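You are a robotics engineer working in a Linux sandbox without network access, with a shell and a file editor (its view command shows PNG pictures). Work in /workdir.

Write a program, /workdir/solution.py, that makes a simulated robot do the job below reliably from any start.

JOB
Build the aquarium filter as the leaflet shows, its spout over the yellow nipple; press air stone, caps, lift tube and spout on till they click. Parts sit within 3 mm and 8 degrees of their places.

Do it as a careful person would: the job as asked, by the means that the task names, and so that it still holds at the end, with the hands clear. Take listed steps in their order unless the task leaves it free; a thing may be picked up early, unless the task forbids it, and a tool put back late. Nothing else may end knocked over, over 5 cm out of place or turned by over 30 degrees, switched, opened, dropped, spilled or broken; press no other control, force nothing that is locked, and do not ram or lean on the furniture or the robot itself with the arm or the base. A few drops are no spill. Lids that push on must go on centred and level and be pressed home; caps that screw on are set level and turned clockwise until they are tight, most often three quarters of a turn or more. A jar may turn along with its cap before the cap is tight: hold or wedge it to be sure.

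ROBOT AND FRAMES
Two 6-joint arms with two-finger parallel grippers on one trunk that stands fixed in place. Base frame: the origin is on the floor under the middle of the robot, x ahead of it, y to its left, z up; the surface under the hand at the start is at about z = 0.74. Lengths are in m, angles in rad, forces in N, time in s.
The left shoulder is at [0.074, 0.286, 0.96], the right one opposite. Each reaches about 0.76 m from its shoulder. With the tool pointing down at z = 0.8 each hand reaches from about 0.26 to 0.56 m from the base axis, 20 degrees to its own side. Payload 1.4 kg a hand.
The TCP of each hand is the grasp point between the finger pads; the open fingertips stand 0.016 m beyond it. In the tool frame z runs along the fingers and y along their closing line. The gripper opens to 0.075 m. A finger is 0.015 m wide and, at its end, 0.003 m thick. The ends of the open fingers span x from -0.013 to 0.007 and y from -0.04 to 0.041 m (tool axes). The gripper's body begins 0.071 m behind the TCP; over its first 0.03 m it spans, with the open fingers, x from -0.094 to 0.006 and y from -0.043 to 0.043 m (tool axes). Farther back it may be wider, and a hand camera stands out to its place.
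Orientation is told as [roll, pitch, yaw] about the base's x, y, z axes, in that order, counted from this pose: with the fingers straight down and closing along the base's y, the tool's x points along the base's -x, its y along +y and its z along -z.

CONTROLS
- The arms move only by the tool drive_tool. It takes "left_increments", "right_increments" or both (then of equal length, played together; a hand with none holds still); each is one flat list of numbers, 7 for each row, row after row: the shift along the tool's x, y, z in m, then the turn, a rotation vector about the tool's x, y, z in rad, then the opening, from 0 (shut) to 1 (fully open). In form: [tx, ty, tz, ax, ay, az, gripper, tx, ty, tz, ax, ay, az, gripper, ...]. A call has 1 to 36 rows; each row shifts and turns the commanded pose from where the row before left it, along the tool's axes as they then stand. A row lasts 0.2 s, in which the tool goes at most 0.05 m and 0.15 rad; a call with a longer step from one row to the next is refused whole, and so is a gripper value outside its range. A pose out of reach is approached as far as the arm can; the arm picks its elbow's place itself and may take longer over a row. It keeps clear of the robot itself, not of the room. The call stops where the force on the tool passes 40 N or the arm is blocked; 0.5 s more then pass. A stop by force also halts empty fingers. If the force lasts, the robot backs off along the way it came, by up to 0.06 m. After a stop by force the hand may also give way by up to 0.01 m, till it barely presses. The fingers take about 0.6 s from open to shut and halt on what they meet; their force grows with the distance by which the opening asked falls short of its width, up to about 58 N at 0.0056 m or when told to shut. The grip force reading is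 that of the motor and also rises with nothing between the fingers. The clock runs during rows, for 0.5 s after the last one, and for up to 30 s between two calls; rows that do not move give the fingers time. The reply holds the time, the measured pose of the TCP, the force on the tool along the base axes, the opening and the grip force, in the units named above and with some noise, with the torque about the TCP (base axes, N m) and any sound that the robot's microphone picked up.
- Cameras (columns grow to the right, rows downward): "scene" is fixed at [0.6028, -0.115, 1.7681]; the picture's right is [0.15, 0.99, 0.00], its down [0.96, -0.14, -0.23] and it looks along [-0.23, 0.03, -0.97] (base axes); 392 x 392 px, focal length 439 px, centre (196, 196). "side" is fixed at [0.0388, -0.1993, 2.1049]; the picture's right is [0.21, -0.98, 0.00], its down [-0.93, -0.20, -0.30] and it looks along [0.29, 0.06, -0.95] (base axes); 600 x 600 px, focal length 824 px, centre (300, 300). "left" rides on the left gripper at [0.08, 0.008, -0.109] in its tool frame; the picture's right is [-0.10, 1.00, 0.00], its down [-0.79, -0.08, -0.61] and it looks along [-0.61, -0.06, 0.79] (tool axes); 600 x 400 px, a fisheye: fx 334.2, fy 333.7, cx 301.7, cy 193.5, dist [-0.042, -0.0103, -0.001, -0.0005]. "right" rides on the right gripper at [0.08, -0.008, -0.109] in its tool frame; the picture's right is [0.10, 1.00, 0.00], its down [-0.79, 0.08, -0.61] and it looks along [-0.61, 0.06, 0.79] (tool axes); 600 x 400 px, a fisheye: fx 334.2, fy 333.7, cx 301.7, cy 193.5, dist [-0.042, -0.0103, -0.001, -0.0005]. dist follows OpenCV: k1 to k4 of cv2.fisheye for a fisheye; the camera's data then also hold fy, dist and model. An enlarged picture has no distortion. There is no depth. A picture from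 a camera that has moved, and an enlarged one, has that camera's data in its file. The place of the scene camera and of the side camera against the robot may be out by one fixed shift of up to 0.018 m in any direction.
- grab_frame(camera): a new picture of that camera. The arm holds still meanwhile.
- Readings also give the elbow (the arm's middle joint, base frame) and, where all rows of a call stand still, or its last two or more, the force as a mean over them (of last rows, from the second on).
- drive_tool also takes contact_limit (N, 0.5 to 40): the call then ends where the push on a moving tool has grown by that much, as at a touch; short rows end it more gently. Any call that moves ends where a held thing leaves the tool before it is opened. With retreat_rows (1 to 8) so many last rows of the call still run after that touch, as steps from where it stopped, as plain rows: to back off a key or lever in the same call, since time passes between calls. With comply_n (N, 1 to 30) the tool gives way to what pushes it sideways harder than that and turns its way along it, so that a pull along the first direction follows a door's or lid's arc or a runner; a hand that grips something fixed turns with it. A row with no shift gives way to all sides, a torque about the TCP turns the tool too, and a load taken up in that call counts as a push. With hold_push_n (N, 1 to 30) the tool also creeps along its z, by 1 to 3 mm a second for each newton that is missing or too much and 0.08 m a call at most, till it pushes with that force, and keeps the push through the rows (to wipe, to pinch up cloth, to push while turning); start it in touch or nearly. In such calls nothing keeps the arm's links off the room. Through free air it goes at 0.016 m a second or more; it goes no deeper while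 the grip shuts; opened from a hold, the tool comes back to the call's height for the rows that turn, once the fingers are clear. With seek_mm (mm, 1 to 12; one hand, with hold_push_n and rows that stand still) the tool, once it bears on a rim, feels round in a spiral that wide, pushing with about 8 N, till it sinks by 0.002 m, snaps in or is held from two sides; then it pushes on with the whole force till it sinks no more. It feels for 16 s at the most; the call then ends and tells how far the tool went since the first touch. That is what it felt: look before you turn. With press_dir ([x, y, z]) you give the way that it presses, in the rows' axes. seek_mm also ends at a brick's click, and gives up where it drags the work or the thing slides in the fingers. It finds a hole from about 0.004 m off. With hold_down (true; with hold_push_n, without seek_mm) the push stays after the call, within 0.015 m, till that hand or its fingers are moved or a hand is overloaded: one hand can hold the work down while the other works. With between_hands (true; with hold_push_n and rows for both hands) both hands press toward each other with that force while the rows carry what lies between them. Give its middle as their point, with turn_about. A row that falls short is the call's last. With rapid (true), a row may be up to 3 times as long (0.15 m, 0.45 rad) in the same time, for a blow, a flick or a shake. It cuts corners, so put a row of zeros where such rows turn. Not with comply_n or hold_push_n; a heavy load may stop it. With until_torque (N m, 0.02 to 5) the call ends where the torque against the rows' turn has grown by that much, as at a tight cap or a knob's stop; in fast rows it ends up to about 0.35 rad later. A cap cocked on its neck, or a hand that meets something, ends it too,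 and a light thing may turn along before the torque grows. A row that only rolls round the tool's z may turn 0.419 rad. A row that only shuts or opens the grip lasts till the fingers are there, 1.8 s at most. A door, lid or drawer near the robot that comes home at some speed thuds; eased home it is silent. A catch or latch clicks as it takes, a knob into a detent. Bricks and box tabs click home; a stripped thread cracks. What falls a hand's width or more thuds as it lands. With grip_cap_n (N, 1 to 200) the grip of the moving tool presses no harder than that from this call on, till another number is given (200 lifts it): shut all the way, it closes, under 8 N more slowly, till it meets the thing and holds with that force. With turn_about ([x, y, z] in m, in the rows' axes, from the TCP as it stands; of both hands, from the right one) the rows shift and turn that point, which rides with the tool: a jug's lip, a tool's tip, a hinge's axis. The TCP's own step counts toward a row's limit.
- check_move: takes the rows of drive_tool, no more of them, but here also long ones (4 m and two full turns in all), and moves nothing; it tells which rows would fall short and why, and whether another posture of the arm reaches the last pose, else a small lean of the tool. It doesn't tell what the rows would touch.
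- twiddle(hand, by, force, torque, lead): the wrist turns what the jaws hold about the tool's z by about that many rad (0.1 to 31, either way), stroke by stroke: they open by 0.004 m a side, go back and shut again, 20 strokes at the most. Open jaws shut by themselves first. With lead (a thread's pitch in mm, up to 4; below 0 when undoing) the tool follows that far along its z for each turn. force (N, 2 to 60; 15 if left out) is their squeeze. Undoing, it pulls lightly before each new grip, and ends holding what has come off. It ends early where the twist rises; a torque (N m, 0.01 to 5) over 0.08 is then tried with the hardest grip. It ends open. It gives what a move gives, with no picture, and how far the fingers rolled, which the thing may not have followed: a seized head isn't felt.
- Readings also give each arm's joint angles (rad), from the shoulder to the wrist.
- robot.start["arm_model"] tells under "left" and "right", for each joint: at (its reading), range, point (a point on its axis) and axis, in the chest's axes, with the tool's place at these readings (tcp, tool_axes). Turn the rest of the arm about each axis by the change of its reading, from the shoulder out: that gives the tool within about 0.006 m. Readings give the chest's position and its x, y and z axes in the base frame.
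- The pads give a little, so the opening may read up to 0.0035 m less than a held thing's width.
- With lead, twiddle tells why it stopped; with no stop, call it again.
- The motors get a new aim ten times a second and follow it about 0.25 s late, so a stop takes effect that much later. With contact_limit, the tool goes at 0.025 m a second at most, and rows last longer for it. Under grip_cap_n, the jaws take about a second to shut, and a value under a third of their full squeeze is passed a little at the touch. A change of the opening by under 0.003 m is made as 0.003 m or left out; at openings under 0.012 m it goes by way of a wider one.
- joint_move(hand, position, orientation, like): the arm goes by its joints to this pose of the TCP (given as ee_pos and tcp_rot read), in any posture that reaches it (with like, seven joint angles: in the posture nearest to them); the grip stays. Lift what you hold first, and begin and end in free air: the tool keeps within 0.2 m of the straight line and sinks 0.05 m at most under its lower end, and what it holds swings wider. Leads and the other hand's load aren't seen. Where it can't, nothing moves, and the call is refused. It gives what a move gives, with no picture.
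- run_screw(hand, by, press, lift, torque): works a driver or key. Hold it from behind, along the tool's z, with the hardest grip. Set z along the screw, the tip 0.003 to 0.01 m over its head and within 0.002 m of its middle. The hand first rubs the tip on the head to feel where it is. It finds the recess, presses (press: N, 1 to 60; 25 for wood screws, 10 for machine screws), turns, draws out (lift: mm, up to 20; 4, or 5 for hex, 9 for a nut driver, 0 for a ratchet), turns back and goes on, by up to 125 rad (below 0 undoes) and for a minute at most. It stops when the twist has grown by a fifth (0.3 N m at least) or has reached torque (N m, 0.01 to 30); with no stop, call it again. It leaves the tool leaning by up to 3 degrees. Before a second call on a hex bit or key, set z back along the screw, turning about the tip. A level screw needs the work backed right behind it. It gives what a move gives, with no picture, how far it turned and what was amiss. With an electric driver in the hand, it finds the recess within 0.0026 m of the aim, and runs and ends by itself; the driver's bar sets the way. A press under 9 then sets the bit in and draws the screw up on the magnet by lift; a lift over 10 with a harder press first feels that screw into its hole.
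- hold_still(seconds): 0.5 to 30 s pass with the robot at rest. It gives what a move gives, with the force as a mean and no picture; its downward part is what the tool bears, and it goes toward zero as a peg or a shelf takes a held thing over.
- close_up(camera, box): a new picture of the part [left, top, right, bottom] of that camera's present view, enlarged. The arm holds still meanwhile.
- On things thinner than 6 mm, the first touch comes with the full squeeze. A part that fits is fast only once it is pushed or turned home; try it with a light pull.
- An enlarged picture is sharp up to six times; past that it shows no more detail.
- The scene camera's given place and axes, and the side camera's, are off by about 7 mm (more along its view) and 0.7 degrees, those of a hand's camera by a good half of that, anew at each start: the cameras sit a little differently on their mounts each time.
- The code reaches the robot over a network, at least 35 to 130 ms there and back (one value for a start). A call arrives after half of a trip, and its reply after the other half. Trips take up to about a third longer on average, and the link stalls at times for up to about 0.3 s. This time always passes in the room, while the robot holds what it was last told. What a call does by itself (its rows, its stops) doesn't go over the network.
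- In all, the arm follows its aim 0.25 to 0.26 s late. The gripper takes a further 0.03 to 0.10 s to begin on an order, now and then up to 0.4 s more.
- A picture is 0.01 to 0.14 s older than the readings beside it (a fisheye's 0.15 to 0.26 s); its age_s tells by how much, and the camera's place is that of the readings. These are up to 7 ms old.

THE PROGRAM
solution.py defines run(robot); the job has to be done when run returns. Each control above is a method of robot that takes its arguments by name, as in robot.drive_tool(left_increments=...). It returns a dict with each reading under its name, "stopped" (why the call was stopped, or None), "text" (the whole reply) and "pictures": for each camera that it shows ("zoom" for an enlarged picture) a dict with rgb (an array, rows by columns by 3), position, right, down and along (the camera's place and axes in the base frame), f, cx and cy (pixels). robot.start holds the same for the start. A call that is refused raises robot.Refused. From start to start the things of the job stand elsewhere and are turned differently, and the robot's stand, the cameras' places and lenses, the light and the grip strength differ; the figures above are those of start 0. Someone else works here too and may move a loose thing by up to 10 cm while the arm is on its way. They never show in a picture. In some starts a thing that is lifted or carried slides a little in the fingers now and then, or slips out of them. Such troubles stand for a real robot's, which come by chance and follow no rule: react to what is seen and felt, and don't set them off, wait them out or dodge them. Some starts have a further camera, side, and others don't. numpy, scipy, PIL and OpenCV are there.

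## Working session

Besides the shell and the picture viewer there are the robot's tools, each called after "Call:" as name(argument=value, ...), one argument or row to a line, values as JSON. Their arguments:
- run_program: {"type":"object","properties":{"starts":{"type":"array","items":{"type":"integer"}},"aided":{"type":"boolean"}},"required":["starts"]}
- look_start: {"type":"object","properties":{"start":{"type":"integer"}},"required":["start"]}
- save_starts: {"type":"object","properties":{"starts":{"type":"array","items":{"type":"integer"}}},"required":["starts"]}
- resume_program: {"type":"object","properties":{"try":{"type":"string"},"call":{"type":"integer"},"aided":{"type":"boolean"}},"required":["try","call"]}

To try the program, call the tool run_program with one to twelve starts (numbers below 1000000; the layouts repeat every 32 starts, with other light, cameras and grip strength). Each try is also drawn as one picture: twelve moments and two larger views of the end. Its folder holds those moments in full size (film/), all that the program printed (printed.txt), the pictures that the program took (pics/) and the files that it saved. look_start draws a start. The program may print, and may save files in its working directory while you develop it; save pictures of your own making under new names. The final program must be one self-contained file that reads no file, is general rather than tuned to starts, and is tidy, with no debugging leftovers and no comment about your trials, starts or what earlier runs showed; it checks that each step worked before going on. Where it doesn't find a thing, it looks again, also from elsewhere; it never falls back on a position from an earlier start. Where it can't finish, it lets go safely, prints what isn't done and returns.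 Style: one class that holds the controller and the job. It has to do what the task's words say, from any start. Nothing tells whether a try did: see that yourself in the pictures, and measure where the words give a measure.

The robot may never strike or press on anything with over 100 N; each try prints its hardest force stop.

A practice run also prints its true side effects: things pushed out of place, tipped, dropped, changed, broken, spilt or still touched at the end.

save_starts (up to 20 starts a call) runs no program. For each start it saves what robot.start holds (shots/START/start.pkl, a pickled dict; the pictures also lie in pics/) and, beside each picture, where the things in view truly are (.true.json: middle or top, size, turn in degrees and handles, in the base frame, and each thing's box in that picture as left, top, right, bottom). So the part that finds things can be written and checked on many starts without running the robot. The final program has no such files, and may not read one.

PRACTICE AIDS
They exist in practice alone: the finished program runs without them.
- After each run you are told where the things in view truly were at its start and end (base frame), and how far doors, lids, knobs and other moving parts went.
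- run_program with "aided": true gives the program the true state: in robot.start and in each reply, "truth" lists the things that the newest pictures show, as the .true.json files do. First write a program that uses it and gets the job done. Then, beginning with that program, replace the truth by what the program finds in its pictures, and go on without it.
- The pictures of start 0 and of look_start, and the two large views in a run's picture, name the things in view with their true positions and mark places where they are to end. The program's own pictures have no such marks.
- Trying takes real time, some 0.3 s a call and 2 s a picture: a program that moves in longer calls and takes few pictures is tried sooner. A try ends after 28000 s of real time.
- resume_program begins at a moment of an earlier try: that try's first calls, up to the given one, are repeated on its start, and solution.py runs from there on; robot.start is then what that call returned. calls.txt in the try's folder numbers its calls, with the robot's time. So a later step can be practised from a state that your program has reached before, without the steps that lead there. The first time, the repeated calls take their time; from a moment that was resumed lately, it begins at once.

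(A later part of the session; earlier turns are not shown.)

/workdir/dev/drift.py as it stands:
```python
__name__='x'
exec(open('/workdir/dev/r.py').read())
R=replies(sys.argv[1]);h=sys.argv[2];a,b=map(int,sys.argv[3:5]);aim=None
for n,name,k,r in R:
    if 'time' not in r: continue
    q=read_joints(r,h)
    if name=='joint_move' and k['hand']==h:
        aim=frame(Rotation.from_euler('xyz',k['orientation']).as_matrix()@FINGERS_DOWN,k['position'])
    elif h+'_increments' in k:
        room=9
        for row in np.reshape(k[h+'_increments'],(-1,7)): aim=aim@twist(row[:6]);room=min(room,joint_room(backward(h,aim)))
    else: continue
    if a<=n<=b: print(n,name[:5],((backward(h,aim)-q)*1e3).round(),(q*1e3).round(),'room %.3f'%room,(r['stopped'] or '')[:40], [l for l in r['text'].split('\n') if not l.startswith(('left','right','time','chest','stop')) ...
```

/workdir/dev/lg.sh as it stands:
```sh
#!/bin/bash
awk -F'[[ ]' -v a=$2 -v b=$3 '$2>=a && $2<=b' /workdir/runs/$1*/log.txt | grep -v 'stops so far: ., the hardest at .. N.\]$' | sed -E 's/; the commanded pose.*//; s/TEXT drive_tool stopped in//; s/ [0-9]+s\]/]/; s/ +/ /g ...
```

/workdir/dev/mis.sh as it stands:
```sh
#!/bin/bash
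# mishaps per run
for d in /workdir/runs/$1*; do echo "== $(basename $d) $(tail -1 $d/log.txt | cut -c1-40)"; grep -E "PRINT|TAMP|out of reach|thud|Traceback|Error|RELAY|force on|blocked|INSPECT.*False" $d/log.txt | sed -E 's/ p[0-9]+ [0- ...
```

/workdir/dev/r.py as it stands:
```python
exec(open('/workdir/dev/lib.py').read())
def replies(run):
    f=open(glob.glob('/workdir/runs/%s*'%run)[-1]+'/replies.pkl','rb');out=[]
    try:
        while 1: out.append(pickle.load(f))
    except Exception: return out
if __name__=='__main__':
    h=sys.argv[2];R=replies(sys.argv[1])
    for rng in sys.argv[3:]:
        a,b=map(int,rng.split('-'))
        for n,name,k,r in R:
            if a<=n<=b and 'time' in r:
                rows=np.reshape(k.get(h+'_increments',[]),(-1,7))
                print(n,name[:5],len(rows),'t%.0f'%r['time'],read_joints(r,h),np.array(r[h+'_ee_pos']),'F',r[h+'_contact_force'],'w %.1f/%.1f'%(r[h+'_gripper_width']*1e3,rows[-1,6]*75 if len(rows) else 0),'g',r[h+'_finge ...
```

Call:
run_program(
  starts=[74,75,76,77,80,81],
)

```text
start 74: the program ran to its end; ended at 918 s after 602 calls; force stops 0; side effects: none; picture: runs/023_start74/film.png
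truly, at the start (base frame, m): green media cup middle [0.445, 0.191, 0.758], turned -37.0 degrees; ceramic filter ring middle [0.627, 0.205, 0.752], turned 171.0 degrees; green cup lid middle [0.536, 0.119, 0.747], turned -166.0 degrees; coarse black sponge middle [0.34, -0.058, 0.757], turned 158.0 degrees; fine blue sponge middle [0.35, 0.168, 0.752], turned 93.0 degrees; green media cup middle [0.349, -0.226, 0.758], turned 170.0 degrees; ceramic filter ring middle [0.378, 0.068, 0.752], turned 99.0 degrees; green cup lid middle [0.381, -0.378, 0.747], turned -53.0 degrees; coarse black sponge middle [0.599, -0.427, 0.757], turned 129.0 degrees; fine blue sponge middle [0.476, -0.3, 0.752], turned -97.0 degrees; black end cap middle [0.447, 0.057, 0.748], turned -110.0 degrees; black end cap middle [0.412, -0.244, 0.748], turned 91.0 degrees; blue air stone middle [0.545, -0.052, 0.747], turned -81.0 degrees; clear lift tube middle [0.592, -0.022, 0.755], turned -112.0 degrees; green outlet spout middle [0.581, -0.162, 0.755], turned 67.0 degrees; weighted filter base middle [0.48, -0.11, 0.81], turned -90.0 degrees
truly, at the end (base frame, m): green media cup middle [0.48, -0.05, 0.78], turned -69.0 degrees; ceramic filter ring middle [0.479, -0.05, 0.778], turned 152.0 degrees; green cup lid middle [0.479, -0.05, 0.799], turned -174.0 degrees; coarse black sponge middle [0.479, -0.05, 0.823], turned 149.0 degrees; fine blue sponge middle [0.479, -0.05, 0.853], turned 71.0 degrees; green media cup middle [0.481, -0.17, 0.78], turned 171.0 degrees; green cup lid middle [0.48, -0.17, 0.799], turned -22.0 degrees; coarse black sponge middle [0.479, -0.17, 0.823], turned 157.0 degrees; fine blue sponge middle [0.479, -0.17, 0.853], turned -70.0 degrees; black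 end cap middle [0.48, -0.05, 0.876], turned -126.0 degrees; black end cap middle [0.48, -0.17, 0.876], turned 123.0 degrees; clear lift tube middle [0.48, -0.11, 0.835], turned -75.0 degrees; green outlet spout middle [0.47, -0.11, 0.915], turned -89.0 degrees; lavender soap middle [0.35, 0.405, 0.75], turned -86.0 degrees; red mailer right inner wall middle [0.411, 0.526, 0.741], turned to 0.0 degrees (shut 90.0, open 0.0); marigold seed box middle [0.45, 0.405, 0.749], turned -86.0 degrees
truly, parts that move: red mailer right inner wall turns from 90 (shut) to 0 (open) degrees: 0 at the start, 0 to 0 on the way, 0 at the end

start 75: the program ran to its end; ended at 1174 s after 817 calls; force stops 0; side effects: none; picture: runs/023_start75/film.png
truly, at the start (base frame, m): green media cup middle [0.439, 0.152, 0.758], turned -143.0 degrees; ceramic filter ring middle [0.502, 0.311, 0.752], turned -68.0 degrees; green cup lid middle [0.35, 0.042, 0.747], turned -93.0 degrees; coarse black sponge middle [0.562, 0.231, 0.757], turned -108.0 degrees; fine blue sponge middle [0.335, 0.128, 0.752], turned -77.0 degrees; green media cup middle [0.344, -0.275, 0.758], turned 165.0 degrees; ceramic filter ring middle [0.652, -0.266, 0.752], turned 162.0 degrees; green cup lid middle [0.382, -0.15, 0.747], turned 96.0 degrees; coarse black sponge middle [0.433, -0.239, 0.757], turned -1.0 degrees; fine blue sponge middle [0.582, 0.076, 0.752], turned 108.0 degrees; black end cap middle [0.297, 0.26, 0.748], turned 133.0 degrees; black end cap middle [0.55, -0.229, 0.748], turned -103.0 degrees; blue air stone middle [0.381, 0.23, 0.747], turned 86.0 degrees; clear lift tube middle [0.354, -0.046, 0.755], turned 32.0 degrees; green outlet spout middle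 [0.553, -0.162, 0.755], turned -16.0 degrees; weighted filter base middle [0.48, -0.01, 0.81], turned -90.0 degrees
truly, at the end (base frame, m): green media cup middle [0.48, 0.05, 0.78], turned -148.0 degrees; green cup lid middle [0.48, 0.051, 0.799], turned -79.0 degrees; coarse black sponge middle [0.48, 0.051, 0.823], turned -135.0 degrees; fine blue sponge middle [0.48, 0.051, 0.853], turned -100.0 degrees; green media cup middle [0.477, -0.069, 0.78], turned 173.0 degrees; green cup lid middle [0.477, -0.069, 0.799], turned 87.0 degrees; coarse black sponge middle [0.477, -0.069, 0.823], turned 24.0 degrees; fine blue sponge middle [0.477, -0.069, 0.853], turned 120.0 degrees; black end cap middle [0.481, 0.051, 0.876], turned 148.0 degrees; black end cap middle [0.478, -0.069, 0.876], turned -76.0 degrees; blue air stone middle [0.479, -0.009, 0.789], turned 143.0 degrees; clear lift tube middle [0.479, -0.009, 0.835], turned -164.0 degrees; green outlet spout middle [0.469, -0.009, 0.915], turned -91.0 degrees; lavender soap middle [0.35, 0.505, 0.75], turned -86.0 degrees; marigold seed box middle [0.45, 0.505, 0.749], turned -86.0 degrees; red mailer right inner wall middle [0.411, 0.626, 0.741], turned to 0.0 degrees (shut 90.0, open 0.0)
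truly, parts that move: red mailer right inner wall turns from 90 (shut) to 0 (open) degrees: 0 at the start, 0 to 0 on the way, 0 at the end

start 76: the program ran to its end; ended at 1008 s after 618 calls; force stops 0; side effects: none; picture: runs/023_start76/film.png
truly, at the start (base frame, m): green media cup middle [0.411, -0.191, 0.758], turned 65.0 degrees; ceramic filter ring middle [0.325, 0.133, 0.752], turned 160.0 degrees; green cup lid middle [0.35, 0.255, 0.747], turned -9.0 degrees; coarse black sponge middle [0.435, 0.215, 0.757], turned 177.0 degrees; fine blue sponge middle [0.443, 0.315, 0.752], turned -8.0 degrees; green media cup middle [0.532, -0.321, 0.758], turned 6.0 degrees; ceramic filter ring middle [0.427, 0.138, 0.752], turned 152.0 degrees; green cup lid middle [0.31, -0.217, 0.747], turned -14.0 degrees; coarse black sponge middle [0.399, -0.294, 0.757], turned -148.0 degrees; fine blue sponge middle [0.524, -0.223, 0.752], turned 6.0 degrees; black end cap middle [0.342, -0.099, 0.748], turned 94.0 degrees; black end cap middle [0.584, -0.151, 0.748], turned 93.0 degrees; blue air stone middle [0.409, -0.05, 0.747], turned 77.0 degrees; clear lift tube middle [0.573, 0.298, 0.755], turned 73.0 degrees; green outlet spout middle [0.36, 0.048, 0.755], turned -161.0 degrees; lavender soap middle [0.35, 0.505, 0.75], turned -86.0 degrees
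truly, at the end (base frame, m): green media cup middle [0.48, 0.05, 0.78], turned 91.0 degrees; ceramic filter ring middle [0.479, -0.07, 0.778], turned 131.0 degrees; green cup lid middle [0.479, 0.05, 0.799], turned -25.0 degrees; coarse black sponge middle [0.48, 0.05, 0.823], turned 161.0 degrees; fine blue sponge middle [0.48, 0.05, 0.853], turned -48.0 degrees; green media cup middle [0.48, -0.07, 0.78], turned 13.0 degrees; ceramic filter ring middle [0.481, 0.051, 0.778], turned 180.0 degrees; green cup lid middle [0.48, -0.07, 0.799], turned -47.0 degrees; coarse black sponge middle [0.48, -0.07, 0.823], turned -114.0 degrees; fine blue sponge middle [0.48, -0.07, 0.853], turned 20.0 degrees; black end cap middle [0.48, 0.05, 0.876], turned 124.0 degrees; black end cap middle [0.48, -0.07, 0.876], turned 80.0 degrees; blue air stone middle [0.48, -0.01, 0.789], turned -138.0 degrees; clear lift tube middle [0.48, -0.01, 0.835], turned -179.0 degrees; green outlet spout middle [0.47, -0.01, 0.915], turned -90.0 degrees; lavender soap middle [0.35, 0.505, 0.75], turned -86.0 degrees

start 77: the program ran to its end; ended at 1137 s after 774 calls; force stops 0; side effects: none; picture: runs/023_start77/film.png
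truly, at the start (base frame, m): green media cup middle [0.351, 0.257, 0.758], turned -32.0 degrees; ceramic filter ring middle [0.567, 0.145, 0.752], turned -79.0 degrees; green cup lid middle [0.531, 0.323, 0.747], turned -33.0 degrees; coarse black sponge middle [0.745, 0.291, 0.757], turned -176.0 degrees; fine blue sponge middle [0.333, -0.072, 0.752], turned 102.0 degrees; green media cup middle [0.439, -0.194, 0.758], turned 168.0 degrees; ceramic filter ring middle [0.457, 0.128, 0.752], turned 170.0 degrees; green cup lid middle [0.318, -0.219, 0.747], turned -55.0 degrees; coarse black sponge middle [0.479, -0.336, 0.757], turned -121.0 degrees; fine blue sponge middle [0.657, -0.28, 0.752], turned 111.0 degrees; black end cap middle [0.565, -0.007, 0.748], turned 117.0 degrees; black end cap middle [0.275, -0.139, 0.748], turned -155.0 degrees; blue air stone middle [0.362, 0.03, 0.747], turned 87.0 degrees; clear lift tube middle [0.328, 0.09, 0.755], turned -7.0 degrees; green outlet spout middle [0.548, -0.152, 0.755], turned 39.0 degrees; weighted filter base middle [0.48, -0.01, 0.81], turned -90.0 degrees
truly, at the end (base frame, m): green media cup middle [0.48, 0.05, 0.78], turned -3.0 degrees; green cup lid middle [0.48, 0.049, 0.799], turned -61.0 degrees; coarse black sponge middle [0.48, 0.05, 0.823], turned 171.0 degrees; fine blue sponge middle [0.48, 0.05, 0.853], turned 118.0 degrees; green media cup middle [0.48, -0.07, 0.78], turned 169.0 degrees; green cup lid middle [0.48, -0.07, 0.799], turned -40.0 degrees; coarse black sponge middle [0.48, -0.07, 0.823], turned -102.0 degrees; fine blue sponge middle [0.481, -0.07, 0.853], turned 110.0 degrees; black end cap middle [0.48, 0.05, 0.876], turned 90.0 degrees; black end cap middle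 [0.48, -0.07, 0.876], turned 161.0 degrees; clear lift tube middle [0.48, -0.01, 0.835], turned 180.0 degrees; green outlet spout middle [0.47, -0.01, 0.915], turned -89.0 degrees; lavender soap middle [0.35, 0.505, 0.75], turned -86.0 degrees; marigold seed box middle [0.45, 0.505, 0.749], turned -86.0 degrees; red mailer right front ear middle [0.324, 0.705, 0.741], turned to -0.0 degrees (shut 90.0, open 0.0); red mailer right inner wall middle [0.411, 0.626, 0.741], turned to 0.0 degrees (shut 90.0, open 0.0)
truly, parts that move: red mailer right front ear turns from 90 (shut) to 0 (open) degrees: -0 at the start, -0 to -0 on the way, -0 at the end; red mailer right inner wall turns from 90 (shut) to 0 (open) degrees: 0 at the start, 0 to 0 on the way, 0 at the end

start 80: the program ran to its end; ended at 985 s after 637 calls; force stops 0; side effects: none; picture: runs/023_start80/film.png
truly, at the start (base frame, m): green media cup middle [0.435, 0.187, 0.758], turned 77.0 degrees; ceramic filter ring middle [0.35, 0.186, 0.752], turned 100.0 degrees; green cup lid middle [0.548, 0.28, 0.747], turned 129.0 degrees; coarse black sponge middle [0.641, -0.076, 0.757], turned -117.0 degrees; fine blue sponge middle [0.37, 0.286, 0.752], turned -59.0 degrees; green media cup middle [0.567, -0.26, 0.758], turned 175.0 degrees; ceramic filter ring middle [0.356, -0.065, 0.752], turned 152.0 degrees; green cup lid middle [0.345, -0.292, 0.747], turned -63.0 degrees; coarse black sponge middle [0.542, -0.16, 0.757], turned -178.0 degrees; fine blue sponge middle [0.453, -0.305, 0.752], turned -110.0 degrees; black end cap middle [0.348, 0.036, 0.748], turned 143.0 degrees; black end cap middle [0.478, -0.227, 0.748], turned 44.0 degrees; blue air stone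 middle [0.351, -0.147, 0.747], turned 158.0 degrees; clear lift tube middle [0.566, 0.149, 0.755], turned -38.0 degrees; green outlet spout middle [0.419, 0.046, 0.755], turned 55.0 degrees; lavender soap middle [0.4, 0.505, 0.75], turned -86.0 degrees
truly, at the end (base frame, m): green media cup middle [0.53, 0.05, 0.78], turned 85.0 degrees; ceramic filter ring middle [0.53, 0.05, 0.778], turned 100.0 degrees; green cup lid middle [0.529, 0.05, 0.799], turned 101.0 degrees; coarse black sponge middle [0.529, 0.05, 0.823], turned -106.0 degrees; fine blue sponge middle [0.529, 0.05, 0.853], turned -83.0 degrees; green media cup middle [0.529, -0.07, 0.78], turned -139.0 degrees; ceramic filter ring middle [0.53, -0.07, 0.778], turned 133.0 degrees; green cup lid middle [0.53, -0.07, 0.799], turned -32.0 degrees; coarse black sponge middle [0.53, -0.071, 0.823], turned 173.0 degrees; fine blue sponge middle [0.53, -0.07, 0.853], turned -80.0 degrees; black end cap middle [0.53, 0.05, 0.876], turned 159.0 degrees; black end cap middle [0.53, -0.07, 0.876], turned 32.0 degrees; blue air stone middle [0.53, -0.01, 0.789], turned -175.0 degrees; clear lift tube middle [0.53, -0.01, 0.835], turned -120.0 degrees; green outlet spout middle [0.52, -0.01, 0.915], turned -89.0 degrees; lavender soap middle [0.4, 0.505, 0.75], turned -86.0 degrees

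start 81: the program ran to its end; ended at 1079 s after 692 calls; force stops 0; side effects: none; picture: runs/023_start81/film.png
truly, at the start (base frame, m): green media cup middle [0.555, 0.144, 0.758], turned -120.0 degrees; ceramic filter ring middle [0.363, -0.025, 0.752], turned -2.0 degrees; green cup lid middle [0.306, 0.322, 0.747], turned -144.0 degrees; coarse black sponge middle [0.689, 0.329, 0.757], turned -6.0 degrees; fine blue sponge middle [0.363, 0.084, 0.752], turned 168.0 degrees; green media cup middle [0.398, -0.25, 0.758], turned -19.0 degrees; ceramic filter ring middle [0.652, -0.302, 0.752], turned 12.0 degrees; green cup lid middle [0.395, 0.195, 0.747], turned 61.0 degrees; coarse black sponge middle [0.494, -0.258, 0.757], turned 82.0 degrees; fine blue sponge middle [0.57, -0.06, 0.752], turned -88.0 degrees; black end cap middle [0.489, 0.35, 0.748], turned -51.0 degrees; black end cap middle [0.532, -0.33, 0.748], turned 170.0 degrees; blue air stone middle [0.286, -0.099, 0.747], turned -52.0 degrees; clear lift tube middle [0.476, -0.139, 0.755], turned 141.0 degrees; green outlet spout middle [0.343, -0.13, 0.755], turned -104.0 degrees; lavender soap middle [0.35, 0.505, 0.75], turned -86.0 degrees
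truly, at the end (base frame, m): green media cup middle [0.48, 0.051, 0.78], turned -104.0 degrees; green cup lid middle [0.479, 0.051, 0.799], turned 141.0 degrees; coarse black sponge middle [0.48, 0.05, 0.823], turned -51.0 degrees; fine blue sponge middle [0.48, 0.05, 0.853], turned 152.0 degrees; green media cup middle [0.48, -0.069, 0.78], turned -51.0 degrees; green cup lid middle [0.48, -0.07, 0.799], turned 47.0 degrees; coarse black sponge middle [0.48, -0.069, 0.823], turned 103.0 degrees; fine blue sponge middle [0.48, -0.07, 0.853], turned -42.0 degrees; black end cap middle [0.48, 0.05, 0.876], turned -96.0 degrees; black end cap middle [0.48, -0.07, 0.876], turned -162.0 degrees; blue air stone middle [0.48, -0.01, 0.789], turned 175.0 degrees; clear lift tube middle [0.48, -0.01, 0.835], turned -142.0 degrees; green outlet spout middle [0.47, -0.01, 0.915], turned -89.0 degrees; lavender soap middle [0.35, 0.505, 0.75], turned -86.0 degrees; marigold seed box middle [0.45, 0.505, 0.749], turned -86.0 degrees; red mailer right inner wall middle [0.411, 0.626, 0.741], turned to 0.0 degrees (shut 90.0, open 0.0)
truly, parts that move: red mailer right inner wall turns from 90 (shut) to 0 (open) degrees: 0 at the start, 0 to 0 on the way, 0 at the end
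```

```bash
cd /workdir; dev/mis.sh 023; grep -E "FAIL|Error|unseen" /tmp/plan.txt | cut -c1-600; wc -l /tmp/plan.txt
```

```text
== 023_start74 [602 p186 1677s] END
[423] unseated blue sponge [423] TAMP blue sponge -1 [542] relay spout [602] The filter is built. 
== 023_start75 [817 p298 2618s] END
[509] the right hand does not get to its place. [559] the left hand does not get to its place. [635] the right hand does not get to its place. +[757] unseated lift tube [817] The filter is built. 
== 023_start76 [618 p195 1637s] END
[60] relay air stone [561] unseated lift tube [618] The filter is built. 
== 023_start77 [774 p309 2152s] END
[142] the cup slipped out. [293] the lid is not where it was. [582] the left hand does not get to its place. [614] stopped in row 3 (left hand): the arm was blocked; the commanded pose is now the mea [616] the left arm stopped in row 3 (left hand): the arm was blocked; the commanded pose i [706] unseated lift tube [723] relay spout [774] The filter is built. 
== 023_start80 [637 p192 1716s] END
[89] unseated air stone [497] relay lift tube [562] unseated lift tube [579] relay spout [637] The filter is built. 
== 023_start81 [692 p228 1917s] END
[62] relay air stone [113] unseated air stone [534] relay lift tube [555] the lift tube is not where it was. [673] unseated spout [692] The filter is built. 
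14 35s air  6.8r(0,0>0) 3.4l(24,0>66) P34/18 | cap FAIL[[0.0, 0.0], [0.78, -0.41]] P34/18 | lift 2.3l(32,0>60) P34/30 | spou 4.2r(31,10>60) P34/23
15 38s air  FAIL[[-0.57, 0.82], [0.74, 0.27]] P34/23 | lift 2.2l(32,0>60) P34/30 | spou 5.1r(16,0>90) P33/30
32 /tmp/plan.txt
```

```bash
cd /workdir && dev/lg.sh 023_start75 484 509 150; python3 dev/drift.py 023_start75 right 494 509 | cut -c1-110;  dev/lg.sh 023_start75 535 559 150
```

```text
[484 p156] lower cap [ -0.1 -60. 132. ] -> [ -0.4 -60. 128.4] tilt [-0.3 -0.3] over 0.8 True
[486 p156] lean 10 [ 0.1 -60.9 128.7] F [ 5.8 3.2 11. ] clicks 0
[487 p156] TEXT drive_tool None ['heard: snap']
[487 p156] lean 16 [ -0.9 -59.8 127.3] F [-0.1 -0.3 14.7] clicks 1
[488 p156] lean 0 [ -0.7 -59. 127.3] F [-1.1 -0.4 2.6] clicks 1
[491 p157] look right [ 0.1 -0.3 -0.2] +cap:0.44/100%/4 +lid:0.44/35%/98 +blac:0.42/53%/7
[491 p157] INSPECT cap -1 [ 0. -60. 127.6] True
[491 p157] CHECKPOINT lift0
[491 p157] PLAN lift tube 0 [279.7 -78.6 17.4] cost 3.7 right seat tilts [13.5 78.1] fall 0.0 w 25.0 0.5s
[494 p158] look right [0.2 1.5 0.2] 
[495 p158] settle tol 3.0 miss 2.1 in 1
[496 p159] look right [ 0.6 -0.3 0.4] lift:0.66/93%/2
[497 p159] TEXT drive_tool None ['the right forearm leant on something, up to 7 N']
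[498 p159] TEXT drive_tool None ['the right forearm leant on something, up to 8 N']
[499 p159] TEXT drive_tool None ['the right forearm leant on something, up to 9 N']
[500 p159] TEXT drive_tool None ['the right forearm leant on something, up to 8 N']
[501 p159] TEXT drive_tool None ['the right forearm leant on something, up to 8 N']
[502 p159] TEXT drive_tool None ['the right forearm leant on something, up to 8 N']
[503 p159] TEXT drive_tool None ['the right forearm leant on something, up to 11 N']
[504 p159] TEXT drive_tool None ['the right forearm leant on something, up to 11 N']
[505 p159] TEXT drive_tool None ['the right forearm leant on something, up to 12 N']
[506 p159] TEXT drive_tool None ['the right forearm leant on something, up to 11 N']
[507 p159] TEXT drive_tool None ['the right forearm leant on something, up to 10 N']
[508 p159] TEXT drive_tool None ['the right forearm leant on something, up to 9 N']
[509 p159] TEXT drive_tool None ['the right forearm leant on something, up to 11 N']
[509 p159] PRINT Trying again: the right hand does not get to its place.
495 drive [-7. 20. -0.  1.  5. -7.] [ 711. 1017. 1166. 1183.    5.  141.] room 0.291  []
497 drive [-6. 45.  4. -6. -7. -6.] [ 710. 1018. 1170. 1158.    2.  140.] room 0.362  ['the right forearm lean
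498 drive [-6. 51.  4. -0. -1. -0.] [ 709. 1019. 1171. 1152.    2.  140.] room 0.382  ['the right forearm lean
499 drive [-2. 53.  6. 13. -1. -0.] [ 710. 1021. 1169. 1154.    2.  140.] room 0.369  ['the right forearm lean
500 drive [-6. 57.  6. 16. -1. -0.] [ 710. 1021. 1170. 1152.    2.  140.] room 0.368  ['the right forearm lean
501 drive [-6. 58.  8. 16. -1. -0.] [ 709. 1021. 1170. 1153.    2.  140.] room 0.367  ['the right forearm lean
502 drive [-6. 56. 18.  8. -1. -0.] [ 709. 1025. 1161. 1162.    2.  140.] room 0.366  ['the right forearm lean
503 drive [-4. 58. 16.  3. -0. -0.] [ 711. 1023. 1166. 1150.    2.  140.] room 0.376  ['the right forearm lean
504 drive [-3. 59. 19. 18. -1. -0.] [ 712. 1023. 1166. 1150.    2.  140.] room 0.368  ['the right forearm lean
505 drive [-1. 61. 18. 22. -1. -0.] [ 713. 1021. 1169. 1148.    2.  140.] room 0.366  ['the right forearm lean
506 drive [-1. 61. 17. 26. -1. -0.] [ 712. 1021. 1171. 1145.    2.  140.] room 0.365  ['the right forearm lean
507 drive [-1. 61. 19. 21. -1. -0.] [ 711. 1021. 1169. 1150.    3.  140.] room 0.364  ['the right forearm lean
508 drive [-6. 60. 21. 20. -4. -0.] [ 709. 1022. 1168. 1152.   -1.  140.] room 0.364  ['the right forearm lean
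509 drive [-5. 62. 20. 25.  4. -1.] [ 712. 1021. 1171. 1147.    5.  141.] room 0.363  ['the right forearm lean
[538 p183] STOCK done; missing [] base[467. -2. 1.] spout[ 537. -133. 16.] lift tube[280. -79. 17.]
[538 p183] PLAN lift tube 0 [279.6 -78.6 17.4] cost 3.7 left seat tilts [13.5 78. ] fall 0.0 w 25.0 0.5s
[540 p184] look left [-0.2 -0.3 0.7] 
[541 p184] settle tol 3.0 miss 1.9 in 1
[542 p185] look left [1. 0.3 0.2] lift:0.75/87%/0
[546 p185] settle tol 2.0 miss 2.5 in 4
[548 p185] TEXT drive_tool None ['the left forearm leant on something, up to 4 N']
[549 p185] TEXT drive_tool None ['the left forearm leant on something, up to 6 N']
[550 p185] TEXT drive_tool None ['the left forearm leant on something, up to 6 N']
[551 p185] TEXT drive_tool None ['the left forearm leant on something, up to 5 N']
[552 p185] TEXT drive_tool None ['the left forearm leant on something, up to 8 N']
[553 p185] TEXT drive_tool None ['the left forearm leant on something, up to 8 N']
[554 p185] TEXT drive_tool None ['the left forearm leant on something, up to 8 N']
[555 p185] TEXT drive_tool None ['the left forearm leant on something, up to 8 N']
[556 p185] TEXT drive_tool None ['the left forearm leant on something, up to 7 N']
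[557 p185] TEXT drive_tool None ['the left forearm leant on something, up to 7 N']
[558 p185] TEXT drive_tool None ['the left forearm leant on something, up to 9 N']
[559 p185] TEXT drive_tool None ['the left forearm leant on something, up to 9 N']
[559 p185] PRINT Trying again: the left hand does not get to its place.
```

```bash
cd /workdir; ls; ls src dev runs old; wc -l src/*.py; df -h . | tail -1; cat dev/mis.sh; cat dev/mk.sh
```

```text
dev
old
pics
runs
shots
solution.py
src
start0
dev:
aids.py
campose.py
col1.py
col2.py
dims.py
dims2.py
dims3.py
drift.py
dump.py
ed.py
errfit.py
errfit2.py
geo.py
geo2.py
grip1.py
grip2.py
hooks.py
k1.py
kin0.py
kin1.py
leaf.py
lg.sh
lib.py
looks_020_start66.pkl
looks_020_start67.pkl
looks_020_start68.pkl
looks_020_start69.pkl
looks_020_start70.pkl
looks_020_start71.pkl
looks_020_start73.pkl
match_66.pkl
mis.sh
mk.sh
mont.py
plot.py
probe.pkl
r.py
replay.py
snap.py
summ.py
t_disc.py
t_err.py
t_err2.py
t_err3.py
t_err4.py
t_est.py
t_find.py
t_lay.py
t_match.py
t_plan.py
t_plan2.py
t_plan3.py
t_plan4.py
t_views.py
v.py
vc.py
x1.py
x2.py
x3.py
x4.py
x5.py
x6.py
x7.py

old:
a_kin.py
exp1.py
exp2.py
exp3.py
src_019
src_020
src_023

runs:
020_start66
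020_start67
020_start68
020_start69
020_start70
020_start71
020_start72
020_start73
023_start74
023_start75
023_start76
023_start77
023_start80
023_start81

src:
10_poses.py
20_arm.py
30_parts.py
35_job.py
40_vision.py
50_estimate.py
55_look.py
57_find.py
60_move.py
65_plan.py
70_work.py
80_build.py
   114 src/10_poses.py
   167 src/20_arm.py
   181 src/30_parts.py
   188 src/35_job.py
   245 src/40_vision.py
   153 src/50_estimate.py
   163 src/55_look.py
   107 src/57_find.py
   207 src/60_move.py
   151 src/65_plan.py
   201 src/70_work.py
   240 src/80_build.py
  2117 total
/dev/vda        252G  5.0G   77G   7% /
#!/bin/bash
# mishaps per run
for d in /workdir/runs/$1*; do echo "== $(basename $d) $(tail -1 $d/log.txt | cut -c1-40)"; grep -E "PRINT|TAMP|out of reach|thud|Traceback|Error|RELAY|force on|blocked|INSPECT.*False" $d/log.txt | sed -E 's/ p[0-9]+ [0-9]+s\]/]/; s/PRINT (Trying again: )?//; s/ +TEXT drive_tool//; s/PLAN ([a-z ]+) .*RELAY.*/relay \1/; s/INSPECT ([a-z ]+) .*/unseated \1/' | cut -c1-90 | awk '{k=$0; sub(/^\[[0-9]+\]/,"",k); if(k!=p)printf "%s ",$0; else printf "+"; p=k}'; echo; done
#!/bin/bash
cd /workdir
if [ -z "$1" ]; then cat src/[1-9]*.py > solution.py; else cat src/[1-9]*.py dev/hooks.py dev/aids.py dev/$1.py > solution.py; fi
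```

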